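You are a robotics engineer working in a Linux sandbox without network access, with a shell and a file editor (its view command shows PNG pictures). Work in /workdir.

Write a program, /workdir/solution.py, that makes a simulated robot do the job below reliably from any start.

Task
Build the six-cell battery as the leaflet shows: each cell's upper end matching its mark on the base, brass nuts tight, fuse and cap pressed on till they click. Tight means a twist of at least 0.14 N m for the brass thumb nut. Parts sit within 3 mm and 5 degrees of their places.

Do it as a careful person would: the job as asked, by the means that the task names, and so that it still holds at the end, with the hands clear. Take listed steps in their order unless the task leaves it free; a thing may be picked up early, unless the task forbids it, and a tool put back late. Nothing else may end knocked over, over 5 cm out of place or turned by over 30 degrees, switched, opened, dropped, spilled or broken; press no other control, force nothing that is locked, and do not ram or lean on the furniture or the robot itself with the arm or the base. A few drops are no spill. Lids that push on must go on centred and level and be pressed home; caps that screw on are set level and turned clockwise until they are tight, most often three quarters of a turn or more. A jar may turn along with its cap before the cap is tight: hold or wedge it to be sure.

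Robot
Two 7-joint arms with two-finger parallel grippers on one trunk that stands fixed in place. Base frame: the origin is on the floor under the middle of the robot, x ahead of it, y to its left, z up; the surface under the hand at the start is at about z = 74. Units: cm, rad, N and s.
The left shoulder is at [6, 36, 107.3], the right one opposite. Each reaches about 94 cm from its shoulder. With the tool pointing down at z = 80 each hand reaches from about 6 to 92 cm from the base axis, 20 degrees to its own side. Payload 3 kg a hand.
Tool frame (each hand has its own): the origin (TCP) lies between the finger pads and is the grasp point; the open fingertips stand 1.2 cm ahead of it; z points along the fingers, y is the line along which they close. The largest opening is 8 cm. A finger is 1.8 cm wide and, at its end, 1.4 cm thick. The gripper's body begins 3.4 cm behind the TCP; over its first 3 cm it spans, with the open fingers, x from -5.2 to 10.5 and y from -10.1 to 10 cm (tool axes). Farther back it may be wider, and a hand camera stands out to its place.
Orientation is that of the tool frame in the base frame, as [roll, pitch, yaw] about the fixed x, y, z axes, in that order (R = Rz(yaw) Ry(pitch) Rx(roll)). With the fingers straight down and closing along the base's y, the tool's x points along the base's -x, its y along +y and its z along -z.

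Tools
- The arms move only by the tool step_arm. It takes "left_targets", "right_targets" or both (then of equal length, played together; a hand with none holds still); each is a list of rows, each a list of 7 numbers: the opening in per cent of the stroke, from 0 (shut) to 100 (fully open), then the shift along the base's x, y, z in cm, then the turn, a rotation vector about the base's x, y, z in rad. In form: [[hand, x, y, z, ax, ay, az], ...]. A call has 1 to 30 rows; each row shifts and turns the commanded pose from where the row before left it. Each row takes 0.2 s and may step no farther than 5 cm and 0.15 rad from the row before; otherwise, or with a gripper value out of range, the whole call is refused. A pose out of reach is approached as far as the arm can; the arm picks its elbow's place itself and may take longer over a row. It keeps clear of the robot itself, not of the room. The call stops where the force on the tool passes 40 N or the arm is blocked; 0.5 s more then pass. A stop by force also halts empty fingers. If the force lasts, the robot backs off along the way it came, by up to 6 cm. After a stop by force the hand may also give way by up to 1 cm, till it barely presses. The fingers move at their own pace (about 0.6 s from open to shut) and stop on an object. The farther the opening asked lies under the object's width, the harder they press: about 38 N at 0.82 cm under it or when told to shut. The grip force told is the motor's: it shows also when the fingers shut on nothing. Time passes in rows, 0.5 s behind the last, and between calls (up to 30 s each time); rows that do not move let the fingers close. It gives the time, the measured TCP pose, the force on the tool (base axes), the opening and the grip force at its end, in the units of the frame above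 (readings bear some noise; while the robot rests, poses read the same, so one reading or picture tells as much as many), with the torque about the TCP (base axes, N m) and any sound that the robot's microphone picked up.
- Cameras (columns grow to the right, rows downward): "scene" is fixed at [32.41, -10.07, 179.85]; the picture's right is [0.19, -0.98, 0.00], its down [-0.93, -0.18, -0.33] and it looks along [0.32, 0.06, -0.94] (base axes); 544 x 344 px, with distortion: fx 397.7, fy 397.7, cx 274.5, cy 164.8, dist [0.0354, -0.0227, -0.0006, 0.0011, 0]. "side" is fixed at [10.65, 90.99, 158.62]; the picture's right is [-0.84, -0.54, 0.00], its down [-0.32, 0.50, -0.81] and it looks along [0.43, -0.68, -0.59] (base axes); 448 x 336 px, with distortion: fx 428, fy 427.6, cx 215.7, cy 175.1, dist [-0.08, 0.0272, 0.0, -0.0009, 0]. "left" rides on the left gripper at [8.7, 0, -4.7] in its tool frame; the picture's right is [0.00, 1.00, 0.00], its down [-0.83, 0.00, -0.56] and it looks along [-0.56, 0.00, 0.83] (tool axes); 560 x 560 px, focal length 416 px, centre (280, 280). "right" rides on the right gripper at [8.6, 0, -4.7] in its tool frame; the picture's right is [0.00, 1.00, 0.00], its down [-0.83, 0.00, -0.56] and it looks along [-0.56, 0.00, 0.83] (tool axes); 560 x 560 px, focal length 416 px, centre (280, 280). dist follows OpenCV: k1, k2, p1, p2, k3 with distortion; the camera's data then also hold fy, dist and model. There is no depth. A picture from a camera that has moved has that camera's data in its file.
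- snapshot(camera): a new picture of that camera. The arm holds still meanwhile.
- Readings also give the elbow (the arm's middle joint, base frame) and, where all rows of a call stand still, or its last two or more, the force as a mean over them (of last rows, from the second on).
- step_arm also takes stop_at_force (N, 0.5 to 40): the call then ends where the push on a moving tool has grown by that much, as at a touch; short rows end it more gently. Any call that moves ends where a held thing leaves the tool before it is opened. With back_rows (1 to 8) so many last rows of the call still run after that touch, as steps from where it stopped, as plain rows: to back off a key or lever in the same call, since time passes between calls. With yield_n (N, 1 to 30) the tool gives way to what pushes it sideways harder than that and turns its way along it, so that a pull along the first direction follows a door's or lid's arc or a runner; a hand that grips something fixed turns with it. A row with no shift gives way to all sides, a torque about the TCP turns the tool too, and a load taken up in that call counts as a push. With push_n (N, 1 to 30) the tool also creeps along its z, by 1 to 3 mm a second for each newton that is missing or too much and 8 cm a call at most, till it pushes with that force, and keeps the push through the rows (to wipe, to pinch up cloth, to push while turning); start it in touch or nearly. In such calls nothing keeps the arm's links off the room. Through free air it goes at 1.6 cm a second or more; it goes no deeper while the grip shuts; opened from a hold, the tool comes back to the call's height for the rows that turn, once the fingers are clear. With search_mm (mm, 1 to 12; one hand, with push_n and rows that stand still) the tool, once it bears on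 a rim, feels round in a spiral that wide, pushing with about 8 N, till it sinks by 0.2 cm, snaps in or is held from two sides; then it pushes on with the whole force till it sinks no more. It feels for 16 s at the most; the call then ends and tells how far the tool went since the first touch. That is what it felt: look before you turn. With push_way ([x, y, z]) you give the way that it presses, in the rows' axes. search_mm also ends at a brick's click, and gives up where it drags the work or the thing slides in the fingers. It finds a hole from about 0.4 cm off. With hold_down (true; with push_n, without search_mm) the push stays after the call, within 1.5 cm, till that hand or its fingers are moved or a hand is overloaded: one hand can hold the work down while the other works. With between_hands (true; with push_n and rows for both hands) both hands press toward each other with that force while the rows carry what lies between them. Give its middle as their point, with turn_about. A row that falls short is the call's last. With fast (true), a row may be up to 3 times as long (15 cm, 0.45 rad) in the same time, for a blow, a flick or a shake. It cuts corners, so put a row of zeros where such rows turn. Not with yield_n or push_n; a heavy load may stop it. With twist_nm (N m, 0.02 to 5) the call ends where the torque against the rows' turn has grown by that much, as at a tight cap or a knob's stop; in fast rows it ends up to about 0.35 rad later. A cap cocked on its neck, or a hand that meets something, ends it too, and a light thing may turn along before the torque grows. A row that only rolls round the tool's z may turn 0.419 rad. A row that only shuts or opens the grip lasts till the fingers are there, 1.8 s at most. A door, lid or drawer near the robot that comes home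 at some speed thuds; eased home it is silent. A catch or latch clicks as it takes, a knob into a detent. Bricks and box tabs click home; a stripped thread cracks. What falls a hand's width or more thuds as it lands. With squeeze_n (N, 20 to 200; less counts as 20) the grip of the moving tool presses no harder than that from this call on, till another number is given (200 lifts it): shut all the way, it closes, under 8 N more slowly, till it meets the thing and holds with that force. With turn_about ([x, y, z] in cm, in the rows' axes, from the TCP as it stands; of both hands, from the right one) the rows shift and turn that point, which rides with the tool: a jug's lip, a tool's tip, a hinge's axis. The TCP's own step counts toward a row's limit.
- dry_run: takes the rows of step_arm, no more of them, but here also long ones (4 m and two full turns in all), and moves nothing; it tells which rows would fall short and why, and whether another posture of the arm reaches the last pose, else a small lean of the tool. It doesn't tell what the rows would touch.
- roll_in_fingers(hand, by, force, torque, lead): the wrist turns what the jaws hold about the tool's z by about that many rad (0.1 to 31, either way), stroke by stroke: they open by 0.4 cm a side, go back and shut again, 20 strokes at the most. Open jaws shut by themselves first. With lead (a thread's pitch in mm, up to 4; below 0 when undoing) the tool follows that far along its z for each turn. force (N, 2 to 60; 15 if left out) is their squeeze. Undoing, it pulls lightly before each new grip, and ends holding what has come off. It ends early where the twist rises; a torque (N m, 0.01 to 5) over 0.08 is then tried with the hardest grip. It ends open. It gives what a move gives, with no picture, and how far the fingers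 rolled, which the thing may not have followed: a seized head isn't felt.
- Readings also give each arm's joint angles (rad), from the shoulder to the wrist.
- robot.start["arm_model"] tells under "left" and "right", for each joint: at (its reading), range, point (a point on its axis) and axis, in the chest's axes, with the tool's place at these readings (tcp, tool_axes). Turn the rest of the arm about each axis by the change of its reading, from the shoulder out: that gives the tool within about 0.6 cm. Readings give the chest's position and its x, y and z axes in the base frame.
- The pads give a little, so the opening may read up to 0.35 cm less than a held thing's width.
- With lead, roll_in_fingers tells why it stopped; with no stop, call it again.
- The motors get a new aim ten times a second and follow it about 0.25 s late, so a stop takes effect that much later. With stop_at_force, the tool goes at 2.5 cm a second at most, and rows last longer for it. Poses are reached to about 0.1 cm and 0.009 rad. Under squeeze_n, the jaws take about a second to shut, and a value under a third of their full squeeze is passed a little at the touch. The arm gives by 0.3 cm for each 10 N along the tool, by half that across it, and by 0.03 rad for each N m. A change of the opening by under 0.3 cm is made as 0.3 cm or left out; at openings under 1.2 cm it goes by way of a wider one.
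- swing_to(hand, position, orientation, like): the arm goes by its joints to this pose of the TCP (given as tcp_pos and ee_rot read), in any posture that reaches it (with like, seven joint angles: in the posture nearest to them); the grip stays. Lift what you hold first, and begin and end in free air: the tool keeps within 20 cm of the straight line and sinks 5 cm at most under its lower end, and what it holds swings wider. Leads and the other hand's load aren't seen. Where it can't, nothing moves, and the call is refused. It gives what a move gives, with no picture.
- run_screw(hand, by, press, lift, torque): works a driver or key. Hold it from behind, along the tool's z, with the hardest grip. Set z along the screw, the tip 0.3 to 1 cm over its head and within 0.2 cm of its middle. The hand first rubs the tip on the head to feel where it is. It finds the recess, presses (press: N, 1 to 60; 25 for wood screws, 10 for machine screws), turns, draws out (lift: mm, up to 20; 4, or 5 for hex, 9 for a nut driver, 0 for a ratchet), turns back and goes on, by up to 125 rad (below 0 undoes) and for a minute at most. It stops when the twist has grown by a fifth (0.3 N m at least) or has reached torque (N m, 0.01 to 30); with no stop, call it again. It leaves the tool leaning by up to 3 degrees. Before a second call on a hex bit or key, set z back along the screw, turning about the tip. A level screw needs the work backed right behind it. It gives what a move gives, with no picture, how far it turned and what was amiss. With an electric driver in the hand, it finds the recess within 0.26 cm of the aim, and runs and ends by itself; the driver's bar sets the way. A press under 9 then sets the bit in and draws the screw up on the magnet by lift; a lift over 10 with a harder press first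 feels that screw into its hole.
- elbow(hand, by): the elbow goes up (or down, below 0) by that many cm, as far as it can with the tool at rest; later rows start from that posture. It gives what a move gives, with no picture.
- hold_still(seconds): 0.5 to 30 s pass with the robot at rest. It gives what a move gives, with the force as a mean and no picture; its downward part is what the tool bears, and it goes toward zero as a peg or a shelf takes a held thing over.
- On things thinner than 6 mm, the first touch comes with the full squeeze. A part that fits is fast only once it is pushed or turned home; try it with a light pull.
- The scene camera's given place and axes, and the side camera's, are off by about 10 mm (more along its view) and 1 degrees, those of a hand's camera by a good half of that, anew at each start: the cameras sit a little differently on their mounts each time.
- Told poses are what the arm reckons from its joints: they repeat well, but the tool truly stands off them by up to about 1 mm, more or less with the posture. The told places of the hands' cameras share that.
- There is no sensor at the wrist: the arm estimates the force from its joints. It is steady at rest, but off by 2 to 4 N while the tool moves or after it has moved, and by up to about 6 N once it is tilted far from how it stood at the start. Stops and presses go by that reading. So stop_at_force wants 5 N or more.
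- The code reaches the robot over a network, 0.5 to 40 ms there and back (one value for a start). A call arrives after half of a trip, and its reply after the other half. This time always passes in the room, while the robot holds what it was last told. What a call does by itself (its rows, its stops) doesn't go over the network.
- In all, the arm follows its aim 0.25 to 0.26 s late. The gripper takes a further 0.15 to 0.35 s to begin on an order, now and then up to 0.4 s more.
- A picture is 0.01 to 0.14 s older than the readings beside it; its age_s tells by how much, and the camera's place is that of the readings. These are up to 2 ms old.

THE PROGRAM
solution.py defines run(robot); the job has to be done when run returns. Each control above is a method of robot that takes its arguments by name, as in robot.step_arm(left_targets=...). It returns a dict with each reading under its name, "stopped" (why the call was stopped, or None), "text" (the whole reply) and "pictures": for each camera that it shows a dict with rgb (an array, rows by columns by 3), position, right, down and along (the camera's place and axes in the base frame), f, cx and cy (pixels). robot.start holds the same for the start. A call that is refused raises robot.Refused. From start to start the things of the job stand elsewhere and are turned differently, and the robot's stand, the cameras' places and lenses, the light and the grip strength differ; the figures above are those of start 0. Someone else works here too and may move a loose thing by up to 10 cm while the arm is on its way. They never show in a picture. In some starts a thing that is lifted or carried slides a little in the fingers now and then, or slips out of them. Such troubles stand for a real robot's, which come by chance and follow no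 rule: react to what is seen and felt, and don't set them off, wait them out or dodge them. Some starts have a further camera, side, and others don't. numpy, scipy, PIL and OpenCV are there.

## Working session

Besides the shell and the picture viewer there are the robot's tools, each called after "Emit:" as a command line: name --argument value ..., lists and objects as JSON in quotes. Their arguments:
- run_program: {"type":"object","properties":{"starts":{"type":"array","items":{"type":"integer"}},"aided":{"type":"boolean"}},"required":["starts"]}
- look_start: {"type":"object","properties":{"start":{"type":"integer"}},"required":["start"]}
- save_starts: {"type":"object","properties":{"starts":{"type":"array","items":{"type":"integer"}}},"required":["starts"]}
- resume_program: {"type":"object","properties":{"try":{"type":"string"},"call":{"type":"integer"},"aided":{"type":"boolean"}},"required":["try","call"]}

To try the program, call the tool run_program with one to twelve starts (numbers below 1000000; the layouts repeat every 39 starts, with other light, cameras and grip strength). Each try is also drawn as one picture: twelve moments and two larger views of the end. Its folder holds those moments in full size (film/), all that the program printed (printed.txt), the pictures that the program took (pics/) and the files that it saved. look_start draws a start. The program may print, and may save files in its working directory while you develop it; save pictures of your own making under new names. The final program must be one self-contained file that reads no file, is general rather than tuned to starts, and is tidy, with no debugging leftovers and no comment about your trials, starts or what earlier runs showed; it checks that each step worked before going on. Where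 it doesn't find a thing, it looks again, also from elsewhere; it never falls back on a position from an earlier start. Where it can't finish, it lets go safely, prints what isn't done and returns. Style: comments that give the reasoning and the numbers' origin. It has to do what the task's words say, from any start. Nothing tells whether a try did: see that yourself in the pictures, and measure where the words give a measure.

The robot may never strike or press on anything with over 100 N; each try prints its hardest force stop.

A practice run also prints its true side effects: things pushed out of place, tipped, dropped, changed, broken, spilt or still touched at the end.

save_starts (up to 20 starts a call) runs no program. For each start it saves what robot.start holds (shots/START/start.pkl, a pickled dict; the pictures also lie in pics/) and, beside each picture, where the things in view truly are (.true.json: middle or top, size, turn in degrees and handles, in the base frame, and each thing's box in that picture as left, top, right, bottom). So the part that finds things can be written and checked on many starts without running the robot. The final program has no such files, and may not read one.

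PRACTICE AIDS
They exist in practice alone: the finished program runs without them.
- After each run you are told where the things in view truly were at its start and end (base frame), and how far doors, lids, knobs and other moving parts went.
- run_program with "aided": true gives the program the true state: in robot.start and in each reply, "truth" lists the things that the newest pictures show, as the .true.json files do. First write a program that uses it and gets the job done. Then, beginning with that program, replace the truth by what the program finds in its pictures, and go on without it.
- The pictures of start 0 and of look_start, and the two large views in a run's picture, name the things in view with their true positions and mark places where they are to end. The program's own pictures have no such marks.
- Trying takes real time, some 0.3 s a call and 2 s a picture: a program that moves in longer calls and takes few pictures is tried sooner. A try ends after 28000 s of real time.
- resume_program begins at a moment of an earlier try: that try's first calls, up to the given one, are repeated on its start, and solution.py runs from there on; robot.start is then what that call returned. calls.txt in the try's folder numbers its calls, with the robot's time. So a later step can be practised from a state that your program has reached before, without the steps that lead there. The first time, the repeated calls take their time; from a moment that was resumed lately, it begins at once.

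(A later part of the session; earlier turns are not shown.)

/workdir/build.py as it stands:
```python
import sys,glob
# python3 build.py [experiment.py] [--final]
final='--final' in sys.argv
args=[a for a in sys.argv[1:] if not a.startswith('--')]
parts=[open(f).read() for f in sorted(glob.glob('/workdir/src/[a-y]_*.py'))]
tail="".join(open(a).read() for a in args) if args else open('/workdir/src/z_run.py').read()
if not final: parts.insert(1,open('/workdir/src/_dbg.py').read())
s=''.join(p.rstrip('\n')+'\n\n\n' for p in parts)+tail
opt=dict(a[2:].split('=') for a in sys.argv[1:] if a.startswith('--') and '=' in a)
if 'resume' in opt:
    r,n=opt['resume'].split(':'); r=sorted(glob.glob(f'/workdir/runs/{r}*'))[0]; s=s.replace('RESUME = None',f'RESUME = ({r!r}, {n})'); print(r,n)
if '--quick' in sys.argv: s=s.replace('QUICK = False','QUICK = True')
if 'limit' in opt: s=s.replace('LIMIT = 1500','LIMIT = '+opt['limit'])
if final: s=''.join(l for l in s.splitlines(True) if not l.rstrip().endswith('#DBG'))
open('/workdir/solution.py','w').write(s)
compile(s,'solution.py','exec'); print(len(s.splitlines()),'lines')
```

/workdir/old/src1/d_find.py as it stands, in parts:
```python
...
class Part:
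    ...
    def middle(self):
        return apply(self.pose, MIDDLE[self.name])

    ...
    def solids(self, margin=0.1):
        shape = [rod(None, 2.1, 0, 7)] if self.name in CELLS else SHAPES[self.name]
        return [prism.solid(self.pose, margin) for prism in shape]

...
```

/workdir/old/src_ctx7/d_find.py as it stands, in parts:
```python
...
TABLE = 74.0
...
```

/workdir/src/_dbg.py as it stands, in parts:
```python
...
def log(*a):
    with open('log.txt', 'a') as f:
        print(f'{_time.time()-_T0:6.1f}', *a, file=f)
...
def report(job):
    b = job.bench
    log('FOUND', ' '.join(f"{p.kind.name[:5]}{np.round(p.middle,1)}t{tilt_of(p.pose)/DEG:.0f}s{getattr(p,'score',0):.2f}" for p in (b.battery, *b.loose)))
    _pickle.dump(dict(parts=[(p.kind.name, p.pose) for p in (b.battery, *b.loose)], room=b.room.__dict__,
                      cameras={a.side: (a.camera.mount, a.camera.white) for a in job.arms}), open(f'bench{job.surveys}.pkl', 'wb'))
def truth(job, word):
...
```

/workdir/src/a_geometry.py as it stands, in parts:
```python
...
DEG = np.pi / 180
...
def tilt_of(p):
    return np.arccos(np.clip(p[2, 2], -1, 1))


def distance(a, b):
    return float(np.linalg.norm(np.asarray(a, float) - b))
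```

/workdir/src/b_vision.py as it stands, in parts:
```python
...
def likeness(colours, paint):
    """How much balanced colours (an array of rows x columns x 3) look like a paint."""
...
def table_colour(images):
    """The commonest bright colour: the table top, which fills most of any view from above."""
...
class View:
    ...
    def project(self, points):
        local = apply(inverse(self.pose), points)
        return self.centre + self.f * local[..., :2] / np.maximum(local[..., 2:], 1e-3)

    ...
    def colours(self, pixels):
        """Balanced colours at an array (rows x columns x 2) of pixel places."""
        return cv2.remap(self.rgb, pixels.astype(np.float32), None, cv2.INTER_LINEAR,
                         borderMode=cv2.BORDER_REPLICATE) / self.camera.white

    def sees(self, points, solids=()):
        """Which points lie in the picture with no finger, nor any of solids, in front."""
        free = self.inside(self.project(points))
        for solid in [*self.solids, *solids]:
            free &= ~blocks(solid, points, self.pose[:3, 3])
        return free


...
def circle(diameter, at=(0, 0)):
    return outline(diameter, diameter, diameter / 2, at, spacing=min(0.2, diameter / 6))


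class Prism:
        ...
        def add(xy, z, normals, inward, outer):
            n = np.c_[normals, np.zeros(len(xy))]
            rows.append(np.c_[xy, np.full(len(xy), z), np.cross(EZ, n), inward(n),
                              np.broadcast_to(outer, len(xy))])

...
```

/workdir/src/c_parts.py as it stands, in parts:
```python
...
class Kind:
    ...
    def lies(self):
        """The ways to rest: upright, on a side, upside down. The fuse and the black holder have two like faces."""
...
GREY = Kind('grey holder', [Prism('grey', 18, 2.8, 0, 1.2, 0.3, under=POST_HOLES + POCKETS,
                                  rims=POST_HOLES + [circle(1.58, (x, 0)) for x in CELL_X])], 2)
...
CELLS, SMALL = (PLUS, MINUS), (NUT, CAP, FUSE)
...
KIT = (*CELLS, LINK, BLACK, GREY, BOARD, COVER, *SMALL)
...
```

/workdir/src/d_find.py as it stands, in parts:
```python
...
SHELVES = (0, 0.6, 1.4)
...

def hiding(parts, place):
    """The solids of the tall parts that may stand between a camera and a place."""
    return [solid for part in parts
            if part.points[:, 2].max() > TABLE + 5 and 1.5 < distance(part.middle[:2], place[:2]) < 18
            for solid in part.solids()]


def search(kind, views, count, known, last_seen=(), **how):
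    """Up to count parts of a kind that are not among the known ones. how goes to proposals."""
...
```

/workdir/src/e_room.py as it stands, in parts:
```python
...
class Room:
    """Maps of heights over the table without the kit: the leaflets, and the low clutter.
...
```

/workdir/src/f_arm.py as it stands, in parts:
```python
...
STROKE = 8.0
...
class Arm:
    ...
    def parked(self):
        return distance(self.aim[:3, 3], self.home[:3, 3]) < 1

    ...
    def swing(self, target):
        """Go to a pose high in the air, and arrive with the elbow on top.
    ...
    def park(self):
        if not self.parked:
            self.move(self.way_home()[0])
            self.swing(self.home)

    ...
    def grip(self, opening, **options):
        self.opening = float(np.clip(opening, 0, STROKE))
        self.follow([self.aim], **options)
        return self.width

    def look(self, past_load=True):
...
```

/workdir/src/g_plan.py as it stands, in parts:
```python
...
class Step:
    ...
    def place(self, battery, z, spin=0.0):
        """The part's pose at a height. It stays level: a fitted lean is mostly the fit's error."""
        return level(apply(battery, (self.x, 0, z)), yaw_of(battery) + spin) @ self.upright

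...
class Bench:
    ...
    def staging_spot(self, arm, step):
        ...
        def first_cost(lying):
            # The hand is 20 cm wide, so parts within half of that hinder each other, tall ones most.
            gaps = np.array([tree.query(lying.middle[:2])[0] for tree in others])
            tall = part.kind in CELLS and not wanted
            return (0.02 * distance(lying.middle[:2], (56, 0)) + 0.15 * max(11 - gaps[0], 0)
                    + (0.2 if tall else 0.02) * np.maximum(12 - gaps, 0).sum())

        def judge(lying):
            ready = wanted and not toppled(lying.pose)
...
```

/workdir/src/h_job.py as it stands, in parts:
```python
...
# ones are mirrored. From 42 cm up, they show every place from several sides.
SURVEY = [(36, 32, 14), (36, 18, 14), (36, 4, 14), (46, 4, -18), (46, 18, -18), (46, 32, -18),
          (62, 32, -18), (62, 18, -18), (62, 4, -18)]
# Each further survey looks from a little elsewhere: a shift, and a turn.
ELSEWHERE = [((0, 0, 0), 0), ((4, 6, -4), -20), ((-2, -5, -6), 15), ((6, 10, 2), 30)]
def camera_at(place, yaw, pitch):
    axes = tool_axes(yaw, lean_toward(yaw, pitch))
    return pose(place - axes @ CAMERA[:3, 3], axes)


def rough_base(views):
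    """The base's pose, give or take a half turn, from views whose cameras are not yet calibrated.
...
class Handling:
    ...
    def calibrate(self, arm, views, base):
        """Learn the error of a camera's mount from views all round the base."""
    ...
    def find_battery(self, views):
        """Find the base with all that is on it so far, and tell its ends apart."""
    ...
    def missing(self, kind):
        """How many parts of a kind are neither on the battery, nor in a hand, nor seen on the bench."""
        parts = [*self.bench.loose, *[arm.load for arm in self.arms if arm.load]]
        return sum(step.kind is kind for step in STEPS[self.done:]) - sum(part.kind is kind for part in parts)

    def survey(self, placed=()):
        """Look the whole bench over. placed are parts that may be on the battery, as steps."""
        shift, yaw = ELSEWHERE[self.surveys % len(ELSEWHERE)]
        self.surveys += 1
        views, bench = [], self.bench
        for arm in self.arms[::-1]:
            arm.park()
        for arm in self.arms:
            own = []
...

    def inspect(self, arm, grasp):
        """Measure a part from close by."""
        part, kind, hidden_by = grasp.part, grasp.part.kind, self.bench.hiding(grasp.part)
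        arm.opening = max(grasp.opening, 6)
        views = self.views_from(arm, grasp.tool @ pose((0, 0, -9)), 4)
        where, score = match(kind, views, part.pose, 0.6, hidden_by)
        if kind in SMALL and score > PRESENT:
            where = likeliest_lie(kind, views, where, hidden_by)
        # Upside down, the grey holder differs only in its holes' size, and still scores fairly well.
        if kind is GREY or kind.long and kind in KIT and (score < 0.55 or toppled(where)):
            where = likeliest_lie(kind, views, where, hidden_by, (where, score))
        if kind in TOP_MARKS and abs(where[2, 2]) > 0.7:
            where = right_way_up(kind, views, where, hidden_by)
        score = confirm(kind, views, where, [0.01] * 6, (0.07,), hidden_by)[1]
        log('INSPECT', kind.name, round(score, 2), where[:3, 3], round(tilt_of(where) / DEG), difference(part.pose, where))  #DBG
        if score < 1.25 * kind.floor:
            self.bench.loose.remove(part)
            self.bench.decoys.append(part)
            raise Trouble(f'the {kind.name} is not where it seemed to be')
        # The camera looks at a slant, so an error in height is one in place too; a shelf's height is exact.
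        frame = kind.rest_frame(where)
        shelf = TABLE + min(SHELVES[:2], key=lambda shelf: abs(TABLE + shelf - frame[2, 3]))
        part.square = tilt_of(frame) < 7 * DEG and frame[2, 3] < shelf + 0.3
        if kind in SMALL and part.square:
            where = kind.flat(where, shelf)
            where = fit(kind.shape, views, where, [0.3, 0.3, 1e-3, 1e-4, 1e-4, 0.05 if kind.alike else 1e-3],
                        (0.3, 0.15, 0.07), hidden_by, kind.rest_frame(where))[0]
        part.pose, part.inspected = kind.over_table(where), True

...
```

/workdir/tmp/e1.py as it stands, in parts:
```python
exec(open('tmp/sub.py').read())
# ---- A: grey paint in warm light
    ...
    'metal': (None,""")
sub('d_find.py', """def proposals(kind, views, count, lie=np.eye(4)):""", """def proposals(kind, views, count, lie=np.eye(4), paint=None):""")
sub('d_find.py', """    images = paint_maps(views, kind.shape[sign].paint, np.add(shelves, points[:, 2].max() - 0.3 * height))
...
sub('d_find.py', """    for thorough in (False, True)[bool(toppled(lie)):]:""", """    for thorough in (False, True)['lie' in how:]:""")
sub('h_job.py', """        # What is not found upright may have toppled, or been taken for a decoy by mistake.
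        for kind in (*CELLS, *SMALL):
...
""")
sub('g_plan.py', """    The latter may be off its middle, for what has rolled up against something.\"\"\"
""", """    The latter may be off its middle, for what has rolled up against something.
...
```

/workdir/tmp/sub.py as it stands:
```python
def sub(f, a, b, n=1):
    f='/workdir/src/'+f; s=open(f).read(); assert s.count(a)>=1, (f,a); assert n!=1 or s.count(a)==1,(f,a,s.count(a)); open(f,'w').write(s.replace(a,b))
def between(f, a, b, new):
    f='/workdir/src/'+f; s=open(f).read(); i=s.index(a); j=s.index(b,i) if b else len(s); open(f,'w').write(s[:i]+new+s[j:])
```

```bash
cd /workdir && cat > tmp/e2.py <<'EOF'
exec(open('tmp/sub.py').read())
between('h_job.py', "SURVEY = [", "# Each further", """SURVEY = [(x, y, pitch) for k, (x, pitch) in enumerate([(36, 14), (38, -30), (46, -18), (62, -18)])
          for y in (32, 18, 4)[::(-1) ** k]]
""")
between('h_job.py', "    def survey(self, placed=()):", "    def inspect(", '''    def overview(self):
        """Views of the whole bench from both hands; they end parked."""
        shift, yaw = ELSEWHERE[self.surveys % len(ELSEWHERE)]
        self.surveys += 1
        views = []
        for arm in self.arms[::-1]:
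            arm.park()
        for arm in self.arms:
            own = []
            if not arm.load and arm.opening < STROKE:
                arm.grip(STROKE)
            for x, y, pitch in SURVEY:
                arm.swing(camera_at(np.add((x, y, 116), shift) * (1, arm.sign, 1), arm.sign * yaw * DEG, pitch * DEG))
                own.append(arm.look())
            arm.park()
            if not arm.camera.calibrated:
                arm.camera.white = table_colour([view.rgb for view in own])
            views += own
        log('SURVEYED')  #DBG
        return views

    def find_parts(self, views, known, last_seen):
        """Add the missing parts that these views show to the loose ones."""
        bench = self.bench

        def find(kind, **how):
            decoys = [part for part in bench.decoys if part.kind is kind]
            bench.loose += search(kind, views, self.missing(kind), known + bench.loose + decoys, **how)

        for kind in KIT:
            find(kind, last_seen=[part.pose for part in last_seen if part.kind is kind])
        # What is still missing may lie in warm light, have toppled, or been taken for a decoy by mistake.
        find(GREY, paint='neutral')
        for kind in KIT:
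            for lie in kind.lies()[1:None if kind.long else 2]:
                find(kind, lie=lie)
        bench.decoys = [part for part in bench.decoys if not self.missing(part.kind)]

    def survey(self, placed=()):
        """Find the battery and all loose parts afresh. placed are parts that may be on the battery, as steps."""
        views, bench = self.overview(), self.bench
        for arm in self.arms:
            if not arm.camera.calibrated:
                self.calibrate(arm, views, rough_base(views))
        self.find_battery(views)
        known = [bench.battery, *[Part(step.kind, step.place(bench.battery.pose, step.seat)) for step in placed]]
        last_seen, bench.loose = bench.loose, []
        self.find_parts(views, known, last_seen)
        # A hand might run into a part that isn't known, so any that is missing is worth a second look at once.
        if sum(map(self.missing, KIT)) > len(placed):
            self.find_parts(self.overview(), known, last_seen)
        bench.room = Room(views, known + bench.loose, bench.room)
        report(self)  #DBG

''')
sub('h_job.py', """        shelf = TABLE + min(SHELVES[:2], key=lambda shelf: abs(TABLE + shelf - frame[2, 3]))
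        part.square = tilt_of(frame) < 7 * DEG and frame[2, 3] < shelf + 0.3
""", """        shelf = shelf_under(views, frame, [*hidden_by, *Part(kind, where).solids()])
        part.square = tilt_of(frame) < 7 * DEG and frame[2, 3] < shelf + 0.4
""")
sub('d_find.py', """def hiding(parts, place):""", '''def shelf_under(views, frame, hidden_by):
    """The height of the table or of a wooden board, whichever a small part's rest frame stands on.

    Its measured height may be off by half of the step between them, so the colour round it has a say."""
    def doubt(height, paint):
        ring = np.insert(circle(4.5, frame[:2, 3])[0], 2, height, axis=1)
        alike = np.concatenate([likeness(view.colours(view.project(ring)[None]), paint)[0][view.sees(ring, hidden_by)]
                                for view in views])
        log('SHELF', round(frame[2, 3], 2), paint, round(alike.sum() / max(len(alike), 1), 2))  #DBG
        return abs(frame[2, 3] - height) - 0.35 * alike.sum() / max(len(alike), 1), height

    return min(doubt(TABLE, 'table'), doubt(TABLE + SHELVES[1], 'wood'))[1]


def hiding(parts, place):''')
sub('g_plan.py', """            tall = part.kind in CELLS and not wanted
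            return (0.02 * distance(lying.middle[:2], (56, 0)) + 0.15 * max(11 - gaps[0], 0)
""", """            tall = part.kind in CELLS and not wanted
            # The place that it has just been taken from was no good.
            again = distance(lying.middle, part.middle) < 4
            return (again + 0.02 * distance(lying.middle[:2], (56, 0)) + 0.15 * max(11 - gaps[0], 0)
""")
sub('_dbg.py', "open(f'bench{job.surveys}.pkl', 'wb')", "open(f'bench{job.surveys}.pkl', 'wb')")
EOF
python3 tmp/e2.py; python3 build.py --limit=9000
```

```text
2505 lines
```

Emit:
run_program --starts '[144,146,149,150,151,153,122,127,156,157,158,159]' --aided true

```text
start 144: the program ran to its end; ended at 1213 s after 1038 calls; force stops 0; side effects: none; picture: runs/047_start144/film.png
truly, at the start (base frame, cm): battery base middle [65.4, -0.8, 79.4], turned -68.0 degrees; link strip middle [53.7, -1.4, 74.3], turned 89.0 degrees; black cell holder middle [78.1, 29.8, 75.7], turned -173.0 degrees; grey cell holder middle [47.2, 19.7, 75.5], turned -55.0 degrees; contact board middle [75.0, 14.6, 76.4], turned 92.0 degrees; battery cover middle [63.1, 22.8, 75.9], turned -90.0 degrees; lithium cell middle [48.3, -13.0, 77.5], turned -114.0 degrees; lithium cell middle [67.9, -20.5, 78.1], turned -90.0 degrees; lithium cell middle [78.6, -21.0, 77.5], turned -91.0 degrees; lithium cell middle [73.1, -15.3, 78.1], turned -90.0 degrees; lithium cell middle [76.6, -6.3, 77.5], turned -107.0 degrees; lithium cell middle [67.9, -25.7, 78.1], turned -90.0 degrees; brass thumb nut middle [75.8, -1.4, 74.6], turned -139.0 degrees; brass thumb nut middle [62.1, -18.4, 75.2], turned 114.0 degrees; purple fuse middle [42.4, 7.4, 74.4], turned 93.0 degrees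; red socket cap middle [40.0, -14.0, 74.8], turned 119.0 degrees
truly, at the end (base frame, cm): battery base middle [66.0, -0.7, 79.4], turned -69.0 degrees; link strip middle [66.0, -0.6, 75.3], turned 112.0 degrees; black cell holder middle [66.0, -0.6, 76.2], turned 111.0 degrees; grey cell holder middle [66.0, -0.6, 82.2], turned -69.0 degrees; contact board middle [66.0, -0.7, 83.8], turned -69.0 degrees; battery cover middle [66.0, -0.7, 83.5], turned -69.0 degrees; lithium cell middle [63.9, 4.9, 79.1], turned -92.0 degrees; lithium cell middle [64.8, 2.7, 79.1], turned -38.0 degrees; lithium cell middle [67.4, -3.9, 79.1], turned -40.0 degrees; lithium cell middle [66.5, -1.7, 79.1], turned -39.0 degrees; lithium cell middle [65.6, 0.5, 79.1], turned -71.0 degrees; lithium cell middle [68.3, -6.2, 79.1], turned -39.0 degrees; brass thumb nut middle [63.0, 7.0, 84.6], turned 77.0 degrees; brass thumb nut middle [69.0, -8.3, 84.6], turned -168.0 degrees; purple fuse middle [67.2, -3.7, 84.9], turned 111.0 degrees; red socket cap middle [64.6, 3.1, 84.9], turned 112.0 degrees
The battery is built.

start 146: the program ran to its end; ended at 1295 s after 1084 calls; force stops 1, the hardest at 40 N; side effects: none; picture: runs/047_start146/film.png
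truly, at the start (base frame, cm): battery base middle [66.6, 12.4, 79.4], turned 8.0 degrees; link strip middle [57.7, 31.7, 75.7], turned -92.0 degrees; black cell holder middle [40.9, 19.4, 74.6], turned 57.0 degrees; grey cell holder middle [39.2, 38.3, 74.6], turned -52.0 degrees; contact board middle [73.4, 34.1, 76.2], turned -118.0 degrees; battery cover middle [63.7, 31.5, 75.9], turned -92.0 degrees; lithium cell middle [55.9, 1.9, 77.5], turned 127.0 degrees; lithium cell middle [68.1, -12.6, 78.1], turned -98.0 degrees; lithium cell middle [74.2, 0.1, 77.5], turned -123.0 degrees; lithium cell middle [74.0, -8.2, 78.1], turned -98.0 degrees; lithium cell middle [48.7, 4.9, 77.5], turned 81.0 degrees; lithium cell middle [67.4, -17.8, 78.1], turned -98.0 degrees; brass thumb nut middle [42.6, -0.7, 74.6], turned 125.0 degrees; brass thumb nut middle [63.3, 1.5, 74.6], turned -124.0 degrees; purple fuse middle [38.9, -11.5, 74.4], turned 75.0 degrees; red socket cap middle [41.7, 4.8, 74.8], turned -139.0 degrees
truly, at the end (base frame, cm): battery base middle [53.6, 14.2, 79.4], turned 5.0 degrees; link strip middle [53.6, 14.2, 75.3], turned 5.0 degrees; black cell holder middle [53.7, 14.2, 76.2], turned -175.0 degrees; grey cell holder middle [53.7, 14.2, 82.2], turned 5.0 degrees; contact board middle [53.7, 14.2, 83.8], turned 5.0 degrees; battery cover middle [53.7, 14.2, 83.5], turned 5.0 degrees; lithium cell middle [52.5, 14.1, 79.1], turned -153.0 degrees; lithium cell middle [59.6, 14.8, 79.1], turned -153.0 degrees; lithium cell middle [57.3, 14.5, 79.1], turned -43.0 degrees; lithium cell middle [50.1, 13.9, 79.1], turned -153.0 degrees; lithium cell middle [47.7, 13.6, 79.1], turned 175.0 degrees; lithium cell middle [54.9, 14.3, 79.1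], turned -153.0 degrees; brass thumb nut middle [45.5, 13.5, 84.6], turned -86.0 degrees; brass thumb nut middle [61.8, 14.9, 84.6], turned 34.0 degrees; purple fuse middle [56.9, 14.5, 84.9], turned -175.0 degrees; red socket cap middle [49.7, 13.8, 84.9], turned -175.0 degrees
The battery is built.

start 149: the program ran to its end; ended at 1438 s after 1344 calls; force stops 0; side effects: none; picture: runs/047_start149/film.png
truly, at the start (base frame, cm): battery base middle [58.9, 4.8, 79.4], turned -102.0 degrees; link strip middle [57.0, 26.4, 75.7], turned -88.0 degrees; black cell holder middle [69.0, 26.7, 76.0], turned -88.0 degrees; grey cell holder middle [39.2, 17.0, 74.6], turned -8.0 degrees; contact board middle [75.5, 32.3, 76.3], turned -103.0 degrees; battery cover middle [62.8, 32.2, 75.8], turned 99.0 degrees; lithium cell middle [67.2, -7.8, 77.5], turned -179.0 degrees; lithium cell middle [70.2, -18.8, 78.1], turned -90.0 degrees; lithium cell middle [68.2, -29.5, 77.5], turned -92.0 degrees; lithium cell middle [75.4, -13.6, 78.1], turned -90.0 degrees; lithium cell middle [66.7, 9.4, 77.5], turned -66.0 degrees; lithium cell middle [70.2, -24.0, 78.1], turned -90.0 degrees; brass thumb nut middle [57.8, -29.1, 74.8], turned -80.0 degrees; brass thumb nut middle [43.3, 1.0, 74.6], turned 177.0 degrees; purple fuse middle [44.3, -17.5, 74.4], turned 150.0 degrees; red socket cap middle [48.2, 2.9, 74.8], turned -25.0 degrees
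truly, at the end (base frame, cm): battery base middle [59.3, 4.6, 79.4], turned -104.0 degrees; link strip middle [59.3, 4.6, 75.3], turned -104.0 degrees; black cell holder middle [59.4, 4.7, 76.2], turned -104.0 degrees; grey cell holder middle [59.4, 4.6, 82.2], turned -104.0 degrees; contact board middle [59.4, 4.6, 83.8], turned -104.0 degrees; battery cover middle [59.4, 4.6, 83.5], turned -104.0 degrees; lithium cell middle [58.6, 1.2, 79.1], turned 167.0 degrees; lithium cell middle [58.0, -1.1, 79.1], turned -89.0 degrees; lithium cell middle [60.8, 10.5, 79.1], turned -60.0 degrees; lithium cell middle [59.1, 3.5, 79.1], turned -74.0 degrees; lithium cell middle [59.7, 5.9, 79.1], turned -94.0 degrees; lithium cell middle [60.2, 8.2, 79.1], turned -72.0 degrees; brass thumb nut middle [57.4, -3.3, 84.6], turned -42.0 degrees; brass thumb nut middle [61.3, 12.6, 84.6], turned 117.0 degrees; purple fuse middle [58.6, 1.5, 84.9], turned 76.0 degrees; red socket cap middle [60.3, 8.5, 84.9], turned 76.0 degrees
The battery is built.

start 150: the program ran to its end; ended at 1108 s after 959 calls; force stops 0; side effects: none; picture: runs/047_start150/film.png
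truly, at the start (base frame, cm): battery base middle [63.0, 0.0, 79.4], turned -90.0 degrees; link strip middle [45.3, -3.0, 74.3], turned 9.0 degrees; black cell holder middle [69.2, 6.1, 75.3], turned -92.0 degrees; grey cell holder middle [44.5, 18.3, 75.0], turned 15.0 degrees; contact board middle [75.7, 22.2, 76.4], turned -89.0 degrees; battery cover middle [53.8, 27.5, 75.7], turned -167.0 degrees; lithium cell middle [53.4, 2.8, 77.5], turned 159.0 degrees; lithium cell middle [71.3, -19.3, 78.1], turned -86.0 degrees; lithium cell middle [74.1, -7.1, 77.5], turned -179.0 degrees; lithium cell middle [76.1, -13.7, 78.1], turned -86.0 degrees; lithium cell middle [74.3, -1.3, 77.5], turned 169.0 degrees; lithium cell middle [71.6, -24.5, 78.1], turned -86.0 degrees; brass thumb nut middle [68.4, -32.1, 74.6], turned -142.0 degrees; brass thumb nut middle [39.0, -17.0, 74.6], turned 111.0 degrees; purple fuse middle [45.6, -17.2, 74.4], turned -168.0 degrees; red socket cap middle [41.8, -29.1, 74.8], turned -20.0 degrees
truly, at the end (base frame, cm): battery base middle [61.4, 0.6, 79.4], turned -104.0 degrees; link strip middle [61.4, 0.6, 75.3], turned 76.0 degrees; black cell holder middle [61.4, 0.7, 76.2], turned -104.0 degrees; grey cell holder middle [61.4, 0.7, 82.2], turned 76.0 degrees; contact board middle [61.4, 0.7, 83.8], turned -104.0 degrees; battery cover middle [61.4, 0.6, 83.5], turned -104.0 degrees; lithium cell middle [61.7, 1.9, 79.1], turned 176.0 degrees; lithium cell middle [61.1, -0.5, 79.1], turned -69.0 degrees; lithium cell middle [62.8, 6.5, 79.1], turned -178.0 degrees; lithium cell middle [60.0, -5.1, 79.1], turned -70.0 degrees; lithium cell middle [60.6, -2.8, 79.1], turned 170.0 degrees; lithium cell middle [62.3, 4.2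, 79.1], turned -70.0 degrees; brass thumb nut middle [63.3, 8.6, 84.6], turned -92.0 degrees; brass thumb nut middle [59.4, -7.3, 84.6], turned -98.0 degrees; purple fuse middle [60.7, -2.4, 84.9], turned 76.0 degrees; red socket cap middle [62.4, 4.6, 84.9], turned 76.0 degrees
The battery is built.

start 151: the program ran to its end; ended at 1251 s after 1074 calls; force stops 0; side effects: none; picture: runs/047_start151/film.png
truly, at the start (base frame, cm): battery base middle [64.3, 15.4, 79.4], turned 0.0 degrees; link strip middle [58.2, 37.2, 75.7], turned -90.0 degrees; black cell holder middle [70.2, 37.2, 76.0], turned -90.0 degrees; grey cell holder middle [46.4, 21.0, 74.6], turned 94.0 degrees; contact board middle [76.2, 37.2, 76.4], turned -90.0 degrees; battery cover middle [64.2, 37.2, 75.9], turned -90.0 degrees; lithium cell middle [55.8, 22.4, 77.5], turned 76.0 degrees; lithium cell middle [69.2, -2.6, 78.1], turned -93.0 degrees; lithium cell middle [59.5, 7.6, 77.5], turned -121.0 degrees; lithium cell middle [74.7, 2.3, 78.1], turned -93.0 degrees; lithium cell middle [69.1, -14.7, 77.5], turned -165.0 degrees; lithium cell middle [68.9, -7.8, 78.1], turned -93.0 degrees; brass thumb nut middle [77.2, -16.4, 74.6], turned -100.0 degrees; brass thumb nut middle [35.8, 10.4, 74.6], turned -2.0 degrees; purple fuse middle [64.6, 22.2, 74.4], turned 126.0 degrees; red socket cap middle [52.7, -5.7, 75.4], turned 41.0 degrees
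truly, at the end (base frame, cm): battery base middle [40.2, 0.3, 79.4], turned 52.0 degrees; link strip middle [40.2, 0.3, 75.3], turned -128.0 degrees; black cell holder middle [40.1, 0.3, 76.2], turned -128.0 degrees; grey cell holder middle [40.1, 0.3, 82.2], turned 52.0 degrees; contact board middle [40.1, 0.3, 83.8], turned 52.0 degrees; battery cover middle [40.1, 0.3, 83.5], turned 52.0 degrees; lithium cell middle [36.4, -4.4, 79.1], turned 9.0 degrees; lithium cell middle [37.9, -2.5, 79.1], turned -145.0 degrees; lithium cell middle [39.4, -0.7, 79.1], turned -174.0 degrees; lithium cell middle [43.8, 5.1, 79.1], turned -146.0 degrees; lithium cell middle [42.3, 3.2, 79.1], turned -173.0 degrees; lithium cell middle [40.8, 1.3, 79.1], turned -117.0 degrees; brass thumb nut middle [35.1, -6.1, 84.6], turned 82.0 degrees; brass thumb nut middle [45.2, 6.8, 84.6], turned 43.0 degrees; purple fuse middle [42.1, 2.8, 84.9], turned -128.0 degrees; red socket cap middle [37.7, -2.8, 84.9], turned 51.0 degrees
The battery is built.

start 153: the program ran to its end; ended at 1275 s after 1123 calls; force stops 0; side effects: none; picture: runs/047_start153/film.png
truly, at the start (base frame, cm): battery base middle [62.4, -1.3, 79.4], turned -95.0 degrees; link strip middle [57.1, 22.3, 75.7], turned -90.0 degrees; black cell holder middle [69.1, 22.4, 76.0], turned -90.0 degrees; grey cell holder middle [39.3, -0.4, 74.6], turned 153.0 degrees; contact board middle [75.1, 22.4, 76.4], turned -90.0 degrees; battery cover middle [63.1, 22.4, 75.9], turned -90.0 degrees; lithium cell middle [46.2, -10.5, 77.5], turned 89.0 degrees; lithium cell middle [68.6, -20.6, 78.1], turned -93.0 degrees; lithium cell middle [79.9, -24.5, 77.5], turned -46.0 degrees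; lithium cell middle [74.1, -15.7, 78.1], turned -93.0 degrees; lithium cell middle [73.9, -2.3, 77.5], turned -17.0 degrees; lithium cell middle [68.4, -25.8, 78.1], turned -93.0 degrees; brass thumb nut middle [53.7, -4.9, 74.6], turned 130.0 degrees; brass thumb nut middle [51.0, 0.9, 74.6], turned -24.0 degrees; purple fuse middle [78.8, -5.7, 74.4], turned 29.0 degrees; red socket cap middle [71.4, -7.3, 74.8], turned 94.0 degrees
truly, at the end (base frame, cm): battery base middle [62.5, -1.0, 79.4], turned -100.0 degrees; link strip middle [62.5, -1.0, 75.3], turned -100.0 degrees; black cell holder middle [62.5, -0.9, 76.2], turned -100.0 degrees; grey cell holder middle [62.5, -0.9, 82.2], turned 80.0 degrees; contact board middle [62.5, -0.9, 83.8], turned -100.0 degrees; battery cover middle [62.5, -0.9, 83.5], turned -100.0 degrees; lithium cell middle [63.6, 5.0, 79.1], turned 93.0 degrees; lithium cell middle [61.5, -6.8, 79.1], turned -73.0 degrees; lithium cell middle [62.8, 0.3, 79.1], turned -25.0 degrees; lithium cell middle [63.2, 2.6, 79.1], turned -72.0 degrees; lithium cell middle [61.9, -4.4, 79.1], turned 17.0 degrees; lithium cell middle [62.4, -2.1, 79.1], turned -73.0 degrees; brass thumb nut middle [63.9, 7.1, 84.6], turned -153.0 degrees; brass thumb nut middle [61.1, -9.0, 84.6], turned 65.0 degrees; purple fuse middle [62.0, -4.0, 84.9], turned 80.0 degrees; red socket cap middle [63.3, 3.0, 84.9], turned -100.0 degrees
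The battery is built.

start 122: the program ran to its end; ended at 1602 s after 1312 calls; force stops 1, the hardest at 40 N; side effects: none; picture: runs/047_start122/film.png
truly, at the start (base frame, cm): battery base middle [67.9, -7.5, 79.4], turned -176.0 degrees; link strip middle [40.8, 15.8, 74.3], turned -113.0 degrees; black cell holder middle [75.2, 17.2, 76.0], turned -90.0 degrees; grey cell holder middle [64.0, 19.3, 76.0], turned 94.0 degrees; contact board middle [82.8, 19.7, 76.2], turned 93.0 degrees; battery cover middle [69.2, 17.2, 75.9], turned -90.0 degrees; lithium cell middle [81.9, 3.0, 77.5], turned 77.0 degrees; lithium cell middle [72.1, -26.3, 78.1], turned -83.0 degrees; lithium cell middle [51.5, -25.2, 77.5], turned 120.0 degrees; lithium cell middle [76.6, -20.5, 78.1], turned -83.0 degrees; lithium cell middle [65.8, 0.8, 77.5], turned -43.0 degrees; lithium cell middle [72.7, -31.5, 78.1], turned -83.0 degrees; brass thumb nut middle [83.9, -19.7, 74.6], turned 120.0 degrees; brass thumb nut middle [71.5, -15.0, 74.6], turned 170.0 degrees; purple fuse middle [59.6, 3.2, 74.4], turned 11.0 degrees; red socket cap middle [71.3, -38.8, 74.8], turned 128.0 degrees
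truly, at the end (base frame, cm): battery base middle [59.9, -8.8, 79.4], turned 178.0 degrees; link strip middle [59.9, -8.8, 75.3], turned -2.0 degrees; black cell holder middle [59.9, -8.8, 76.2], turned -2.0 degrees; grey cell holder middle [59.9, -8.9, 82.2], turned 178.0 degrees; contact board middle [59.9, -8.9, 83.8], turned 178.0 degrees; battery cover middle [59.9, -8.9, 83.5], turned 178.0 degrees; lithium cell middle [56.3, -8.7, 79.1], turned -168.0 degrees; lithium cell middle [58.7, -8.8, 79.1], turned -145.0 degrees; lithium cell middle [65.9, -9.1, 79.1], turned 58.0 degrees; lithium cell middle [63.5, -9.0, 79.1], turned -144.0 degrees; lithium cell middle [61.2, -8.9, 79.1], turned -123.0 degrees; lithium cell middle [53.9, -8.7, 79.1], turned -130.0 degrees; brass thumb nut middle [68.1, -9.1, 84.6], turned -119.0 degrees; brass thumb nut middle [51.7, -8.5, 84.6], turned 159.0 degrees; purple fuse middle [56.8, -8.7, 84.9], turned -2.0 degrees; red socket cap middle [63.9, -9.0, 84.9], turned 178.0 degrees
The battery is built.

start 127: the program ran to its end; ended at 1229 s after 1137 calls; force stops 0; side effects: none; picture: runs/047_start127/film.png
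truly, at the start (base frame, cm): battery base middle [63.3, -4.4, 79.4], turned -83.0 degrees; link strip middle [66.8, 12.4, 75.5], turned -159.0 degrees; black cell holder middle [50.2, -3.1, 74.6], turned 42.0 degrees; grey cell holder middle [72.2, -3.3, 74.6], turned -96.0 degrees; contact board middle [82.1, 22.3, 75.4], turned 2.0 degrees; battery cover middle [49.4, 19.5, 75.4], turned 65.0 degrees; lithium cell middle [78.1, -24.9, 77.5], turned -179.0 degrees; lithium cell middle [66.9, -26.0, 78.1], turned -98.0 degrees; lithium cell middle [36.4, -6.9, 77.5], turned 17.0 degrees; lithium cell middle [72.8, -21.5, 78.1], turned -98.0 degrees; lithium cell middle [49.5, -37.8, 77.5], turned -14.0 degrees; lithium cell middle [66.2, -31.2, 78.1], turned -98.0 degrees; brass thumb nut middle [44.5, -20.3, 74.6], turned -119.0 degrees; brass thumb nut middle [82.2, -34.4, 74.6], turned -137.0 degrees; purple fuse middle [78.3, -3.9, 74.4], turned 99.0 degrees; red socket cap middle [74.4, -15.2, 74.8], turned 158.0 degrees
truly, at the end (base frame, cm): battery base middle [61.0, -4.3, 79.4], turned -103.0 degrees; link strip middle [61.1, -4.3, 75.3], turned -103.0 degrees; black cell holder middle [61.1, -4.3, 76.2], turned 77.0 degrees; grey cell holder middle [61.1, -4.3, 82.2], turned -103.0 degrees; contact board middle [61.1, -4.3, 83.8], turned -103.0 degrees; battery cover middle [61.0, -4.3, 83.5], turned -103.0 degrees; lithium cell middle [61.4, -3.2, 79.1], turned -159.0 degrees; lithium cell middle [59.8, -10.2, 79.1], turned -79.0 degrees; lithium cell middle [62.4, 1.6, 79.1], turned 21.0 degrees; lithium cell middle [60.8, -5.5, 79.1], turned -78.0 degrees; lithium cell middle [60.3, -7.9, 79.1], turned 21.0 degrees; lithium cell middle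 [61.9, -0.8, 79.1], turned -66.0 degrees; brass thumb nut middle [59.2, -12.3, 84.6], turned -13.0 degrees; brass thumb nut middle [62.9, 3.7, 84.6], turned -93.0 degrees; purple fuse middle [60.3, -7.5, 84.9], turned 77.0 degrees; red socket cap middle [62.0, -0.4, 84.9], turned -103.0 degrees
The battery is built.

start 156: the program ran to its end; ended at 1146 s after 963 calls; force stops 0; side effects: none; picture: runs/047_start156/film.png
truly, at the start (base frame, cm): battery base middle [73.3, -0.9, 79.4], turned -91.0 degrees; link strip middle [57.4, -5.9, 74.3], turned -9.0 degrees; black cell holder middle [76.1, 21.7, 76.0], turned -91.0 degrees; grey cell holder middle [51.8, 17.7, 75.0], turned 26.0 degrees; contact board middle [85.0, 18.9, 75.6], turned 88.0 degrees; battery cover middle [70.1, 21.8, 75.9], turned -91.0 degrees; lithium cell middle [52.9, -26.4, 77.5], turned -140.0 degrees; lithium cell middle [85.1, -22.5, 78.1], turned -89.0 degrees; lithium cell middle [79.6, -30.8, 77.5], turned -11.0 degrees; lithium cell middle [90.3, -17.2, 78.1], turned -89.0 degrees; lithium cell middle [87.5, -37.8, 77.5], turned 35.0 degrees; lithium cell middle [85.2, -27.7, 78.1], turned -89.0 degrees; brass thumb nut middle [60.7, -19.7, 74.6], turned -132.0 degrees; brass thumb nut middle [60.4, 2.8, 74.6], turned 81.0 degrees; purple fuse middle [83.9, 3.1, 74.4], turned 160.0 degrees; red socket cap middle [64.2, 5.3, 74.8], turned 99.0 degrees
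truly, at the end (base frame, cm): battery base middle [74.8, -1.0, 79.4], turned -103.0 degrees; link strip middle [74.8, -1.0, 75.3], turned -103.0 degrees; black cell holder middle [74.8, -1.0, 76.2], turned -103.0 degrees; grey cell holder middle [74.8, -1.0, 82.2], turned 77.0 degrees; contact board middle [74.8, -1.0, 83.8], turned -103.0 degrees; battery cover middle [74.8, -1.0, 83.5], turned -103.0 degrees; lithium cell middle [76.1, 4.9, 79.1], turned -136.0 degrees; lithium cell middle [74.5, -2.1, 79.1], turned -58.0 degrees; lithium cell middle [75.0, 0.2, 79.1], turned 21.0 degrees; lithium cell middle [73.5, -6.8, 79.1], turned 168.0 degrees; lithium cell middle [74.0, -4.5, 79.1], turned 97.0 degrees; lithium cell middle [75.6, 2.5, 79.1], turned -56.0 degrees; brass thumb nut middle [72.9, -9.0, 84.6], turned 15.0 degrees; brass thumb nut middle [76.6, 7.0, 84.6], turned 148.0 degrees; purple fuse middle [74.1, -4.0, 84.9], turned 77.0 degrees; red socket cap middle [75.7, 2.9, 84.9], turned 77.0 degrees
The battery is built.

start 157: the program ran to its end; ended at 1169 s after 954 calls; force stops 0; side effects: none; picture: runs/047_start157/film.png
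truly, at the start (base frame, cm): battery base middle [44.0, -0.2, 79.4], turned -173.0 degrees; link strip middle [62.4, 20.8, 75.7], turned -102.0 degrees; black cell holder middle [74.1, 14.8, 75.8], turned 73.0 degrees; grey cell holder middle [54.2, 27.4, 75.0], turned -83.0 degrees; contact board middle [78.6, 9.6, 76.4], turned -102.0 degrees; battery cover middle [68.3, 19.5, 75.9], turned -102.0 degrees; lithium cell middle [73.1, -30.3, 77.5], turned 0.0 degrees; lithium cell middle [73.8, -14.9, 78.1], turned -93.0 degrees; lithium cell middle [44.4, -13.4, 77.5], turned -10.0 degrees; lithium cell middle [79.3, -9.9, 78.1], turned -93.0 degrees; lithium cell middle [65.1, -4.7, 77.5], turned 71.0 degrees; lithium cell middle [73.5, -20.0, 78.1], turned -93.0 degrees; brass thumb nut middle [88.5, -30.6, 74.6], turned 163.0 degrees; brass thumb nut middle [49.3, -27.1, 74.6], turned 71.0 degrees; purple fuse middle [51.0, -13.1, 74.4], turned 86.0 degrees; red socket cap middle [70.7, -34.5, 74.8], turned -7.0 degrees
truly, at the end (base frame, cm): battery base middle [43.9, -0.4, 79.4], turned -178.0 degrees; link strip middle [43.9, -0.4, 75.3], turned 2.0 degrees; black cell holder middle [43.9, -0.4, 76.2], turned -178.0 degrees; grey cell holder middle [43.9, -0.4, 82.2], turned -178.0 degrees; contact board middle [43.8, -0.4, 83.8], turned -178.0 degrees; battery cover middle [43.9, -0.4, 83.5], turned -178.0 degrees; lithium cell middle [49.9, -0.1, 79.1], turned -42.0 degrees; lithium cell middle [42.7, -0.5, 79.1], turned -151.0 degrees; lithium cell middle [40.3, -0.5, 79.1], turned -98.0 degrees; lithium cell middle [37.9, -0.6, 79.1], turned -150.0 degrees; lithium cell middle [45.1, -0.3, 79.1], turned -2.0 degrees; lithium cell middle [47.5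, -0.2, 79.1], turned -150.0 degrees; brass thumb nut middle [52.1, -0.1, 84.6], turned 114.0 degrees; brass thumb nut middle [35.7, -0.7, 84.6], turned 175.0 degrees; purple fuse middle [40.7, -0.5, 84.9], turned -178.0 degrees; red socket cap middle [47.8, -0.2, 84.9], turned 2.0 degrees
The battery is built.

start 158: the program ran to its end; ended at 1175 s after 984 calls; force stops 0; side effects: none; picture: runs/047_start158/film.png
truly, at the start (base frame, cm): battery base middle [63.0, 10.0, 79.4], turned -90.0 degrees; link strip middle [58.2, 32.2, 75.7], turned -90.0 degrees; black cell holder middle [70.2, 32.2, 76.0], turned -90.0 degrees; grey cell holder middle [50.9, 23.4, 75.6], turned 109.0 degrees; contact board middle [75.7, 30.9, 76.4], turned 88.0 degrees; battery cover middle [64.2, 32.2, 75.9], turned -90.0 degrees; lithium cell middle [75.9, 19.0, 77.5], turned -5.0 degrees; lithium cell middle [69.0, -12.4, 78.1], turned -91.0 degrees; lithium cell middle [70.5, -24.3, 77.5], turned -17.0 degrees; lithium cell middle [74.2, -7.3, 78.1], turned -91.0 degrees; lithium cell middle [69.5, -0.8, 77.5], turned -137.0 degrees; lithium cell middle [68.9, -17.6, 78.1], turned -91.0 degrees; brass thumb nut middle [55.9, -15.7, 74.6], turned -83.0 degrees; brass thumb nut middle [61.7, -18.1, 74.6], turned -92.0 degrees; purple fuse middle [70.5, 10.1, 74.4], turned -103.0 degrees; red socket cap middle [48.8, 1.7, 75.4], turned 166.0 degrees
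truly, at the end (base frame, cm): battery base middle [63.9, 9.9, 79.4], turned -85.0 degrees; link strip middle [63.9, 10.0, 75.3], turned 95.0 degrees; black cell holder middle [63.9, 9.9, 76.2], turned -85.0 degrees; grey cell holder middle [63.9, 10.0, 82.2], turned 95.0 degrees; contact board middle [63.9, 10.0, 83.8], turned -85.0 degrees; battery cover middle [63.9, 10.0, 83.5], turned -85.0 degrees; lithium cell middle [64.3, 6.4, 79.1], turned -29.0 degrees; lithium cell middle [64.0, 8.8, 79.1], turned -54.0 degrees; lithium cell middle [63.8, 11.2, 79.1], turned 17.0 degrees; lithium cell middle [64.5, 4.0, 79.1], turned -73.0 degrees; lithium cell middle [63.3, 15.9, 79.1], turned -144.0 degrees; lithium cell middle [63.5, 13.6, 79.1], turned -54.0 degrees; brass thumb nut middle [63.2, 18.1, 84.6], turned -30.0 degrees; brass thumb nut middle [64.7, 1.8, 84.6], turned 114.0 degrees; purple fuse middle [64.2, 6.8, 84.9], turned 95.0 degrees; red socket cap middle [63.5, 13.9, 84.9], turned -84.0 degrees
The battery is built.

start 159: the program ran to its end; ended at 1448 s after 1232 calls; force stops 0; side effects: none; picture: runs/047_start159/film.png
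truly, at the start (base frame, cm): battery base middle [63.0, 15.0, 79.4], turned -90.0 degrees; link strip middle [58.2, 37.2, 75.7], turned -90.0 degrees; black cell holder middle [70.1, 26.1, 75.6], turned -88.0 degrees; grey cell holder middle [52.9, 31.9, 75.9], turned 88.0 degrees; contact board middle [76.2, 37.2, 76.4], turned -90.0 degrees; battery cover middle [64.1, 42.8, 75.8], turned -83.0 degrees; lithium cell middle [71.4, 6.8, 77.5], turned -46.0 degrees; lithium cell middle [70.0, -9.1, 78.1], turned -90.0 degrees; lithium cell middle [69.9, 13.6, 77.5], turned -170.0 degrees; lithium cell middle [75.2, -3.9, 78.1], turned -90.0 degrees; lithium cell middle [50.6, 12.7, 77.5], turned 17.0 degrees; lithium cell middle [69.9, -14.3, 78.1], turned -90.0 degrees; brass thumb nut middle [76.1, 9.2, 74.6], turned -26.0 degrees; brass thumb nut middle [41.7, 7.5, 74.6], turned -29.0 degrees; purple fuse middle [56.2, 11.8, 74.4], turned 11.0 degrees; red socket cap middle [58.6, -15.9, 74.8], turned -127.0 degrees
truly, at the end (base frame, cm): battery base middle [41.7, 22.8, 79.4], turned -108.0 degrees; link strip middle [41.7, 22.8, 75.3], turned 72.0 degrees; black cell holder middle [41.7, 22.8, 76.2], turned -108.0 degrees; grey cell holder middle [41.7, 22.8, 82.2], turned 72.0 degrees; contact board middle [41.7, 22.8, 83.8], turned -108.0 degrees; battery cover middle [41.7, 22.8, 83.5], turned -108.0 degrees; lithium cell middle [42.1, 24.0, 79.1], turned -78.0 degrees; lithium cell middle [41.3, 21.7, 79.1], turned -94.0 degrees; lithium cell middle [40.6, 19.4, 79.1], turned 142.0 degrees; lithium cell middle [42.8, 26.3, 79.1], turned -94.0 degrees; lithium cell middle [43.5, 28.5, 79.1], turned -16.0 degrees; lithium cell middle [39.9, 17.2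, 79.1], turned -78.0 degrees; brass thumb nut middle [39.1, 15.0, 84.6], turned 34.0 degrees; brass thumb nut middle [44.2, 30.6, 84.6], turned 10.0 degrees; purple fuse middle [40.7, 19.8, 84.9], turned 72.0 degrees; red socket cap middle [42.9, 26.6, 85.0], turned -108.0 degrees
The battery is built.
```

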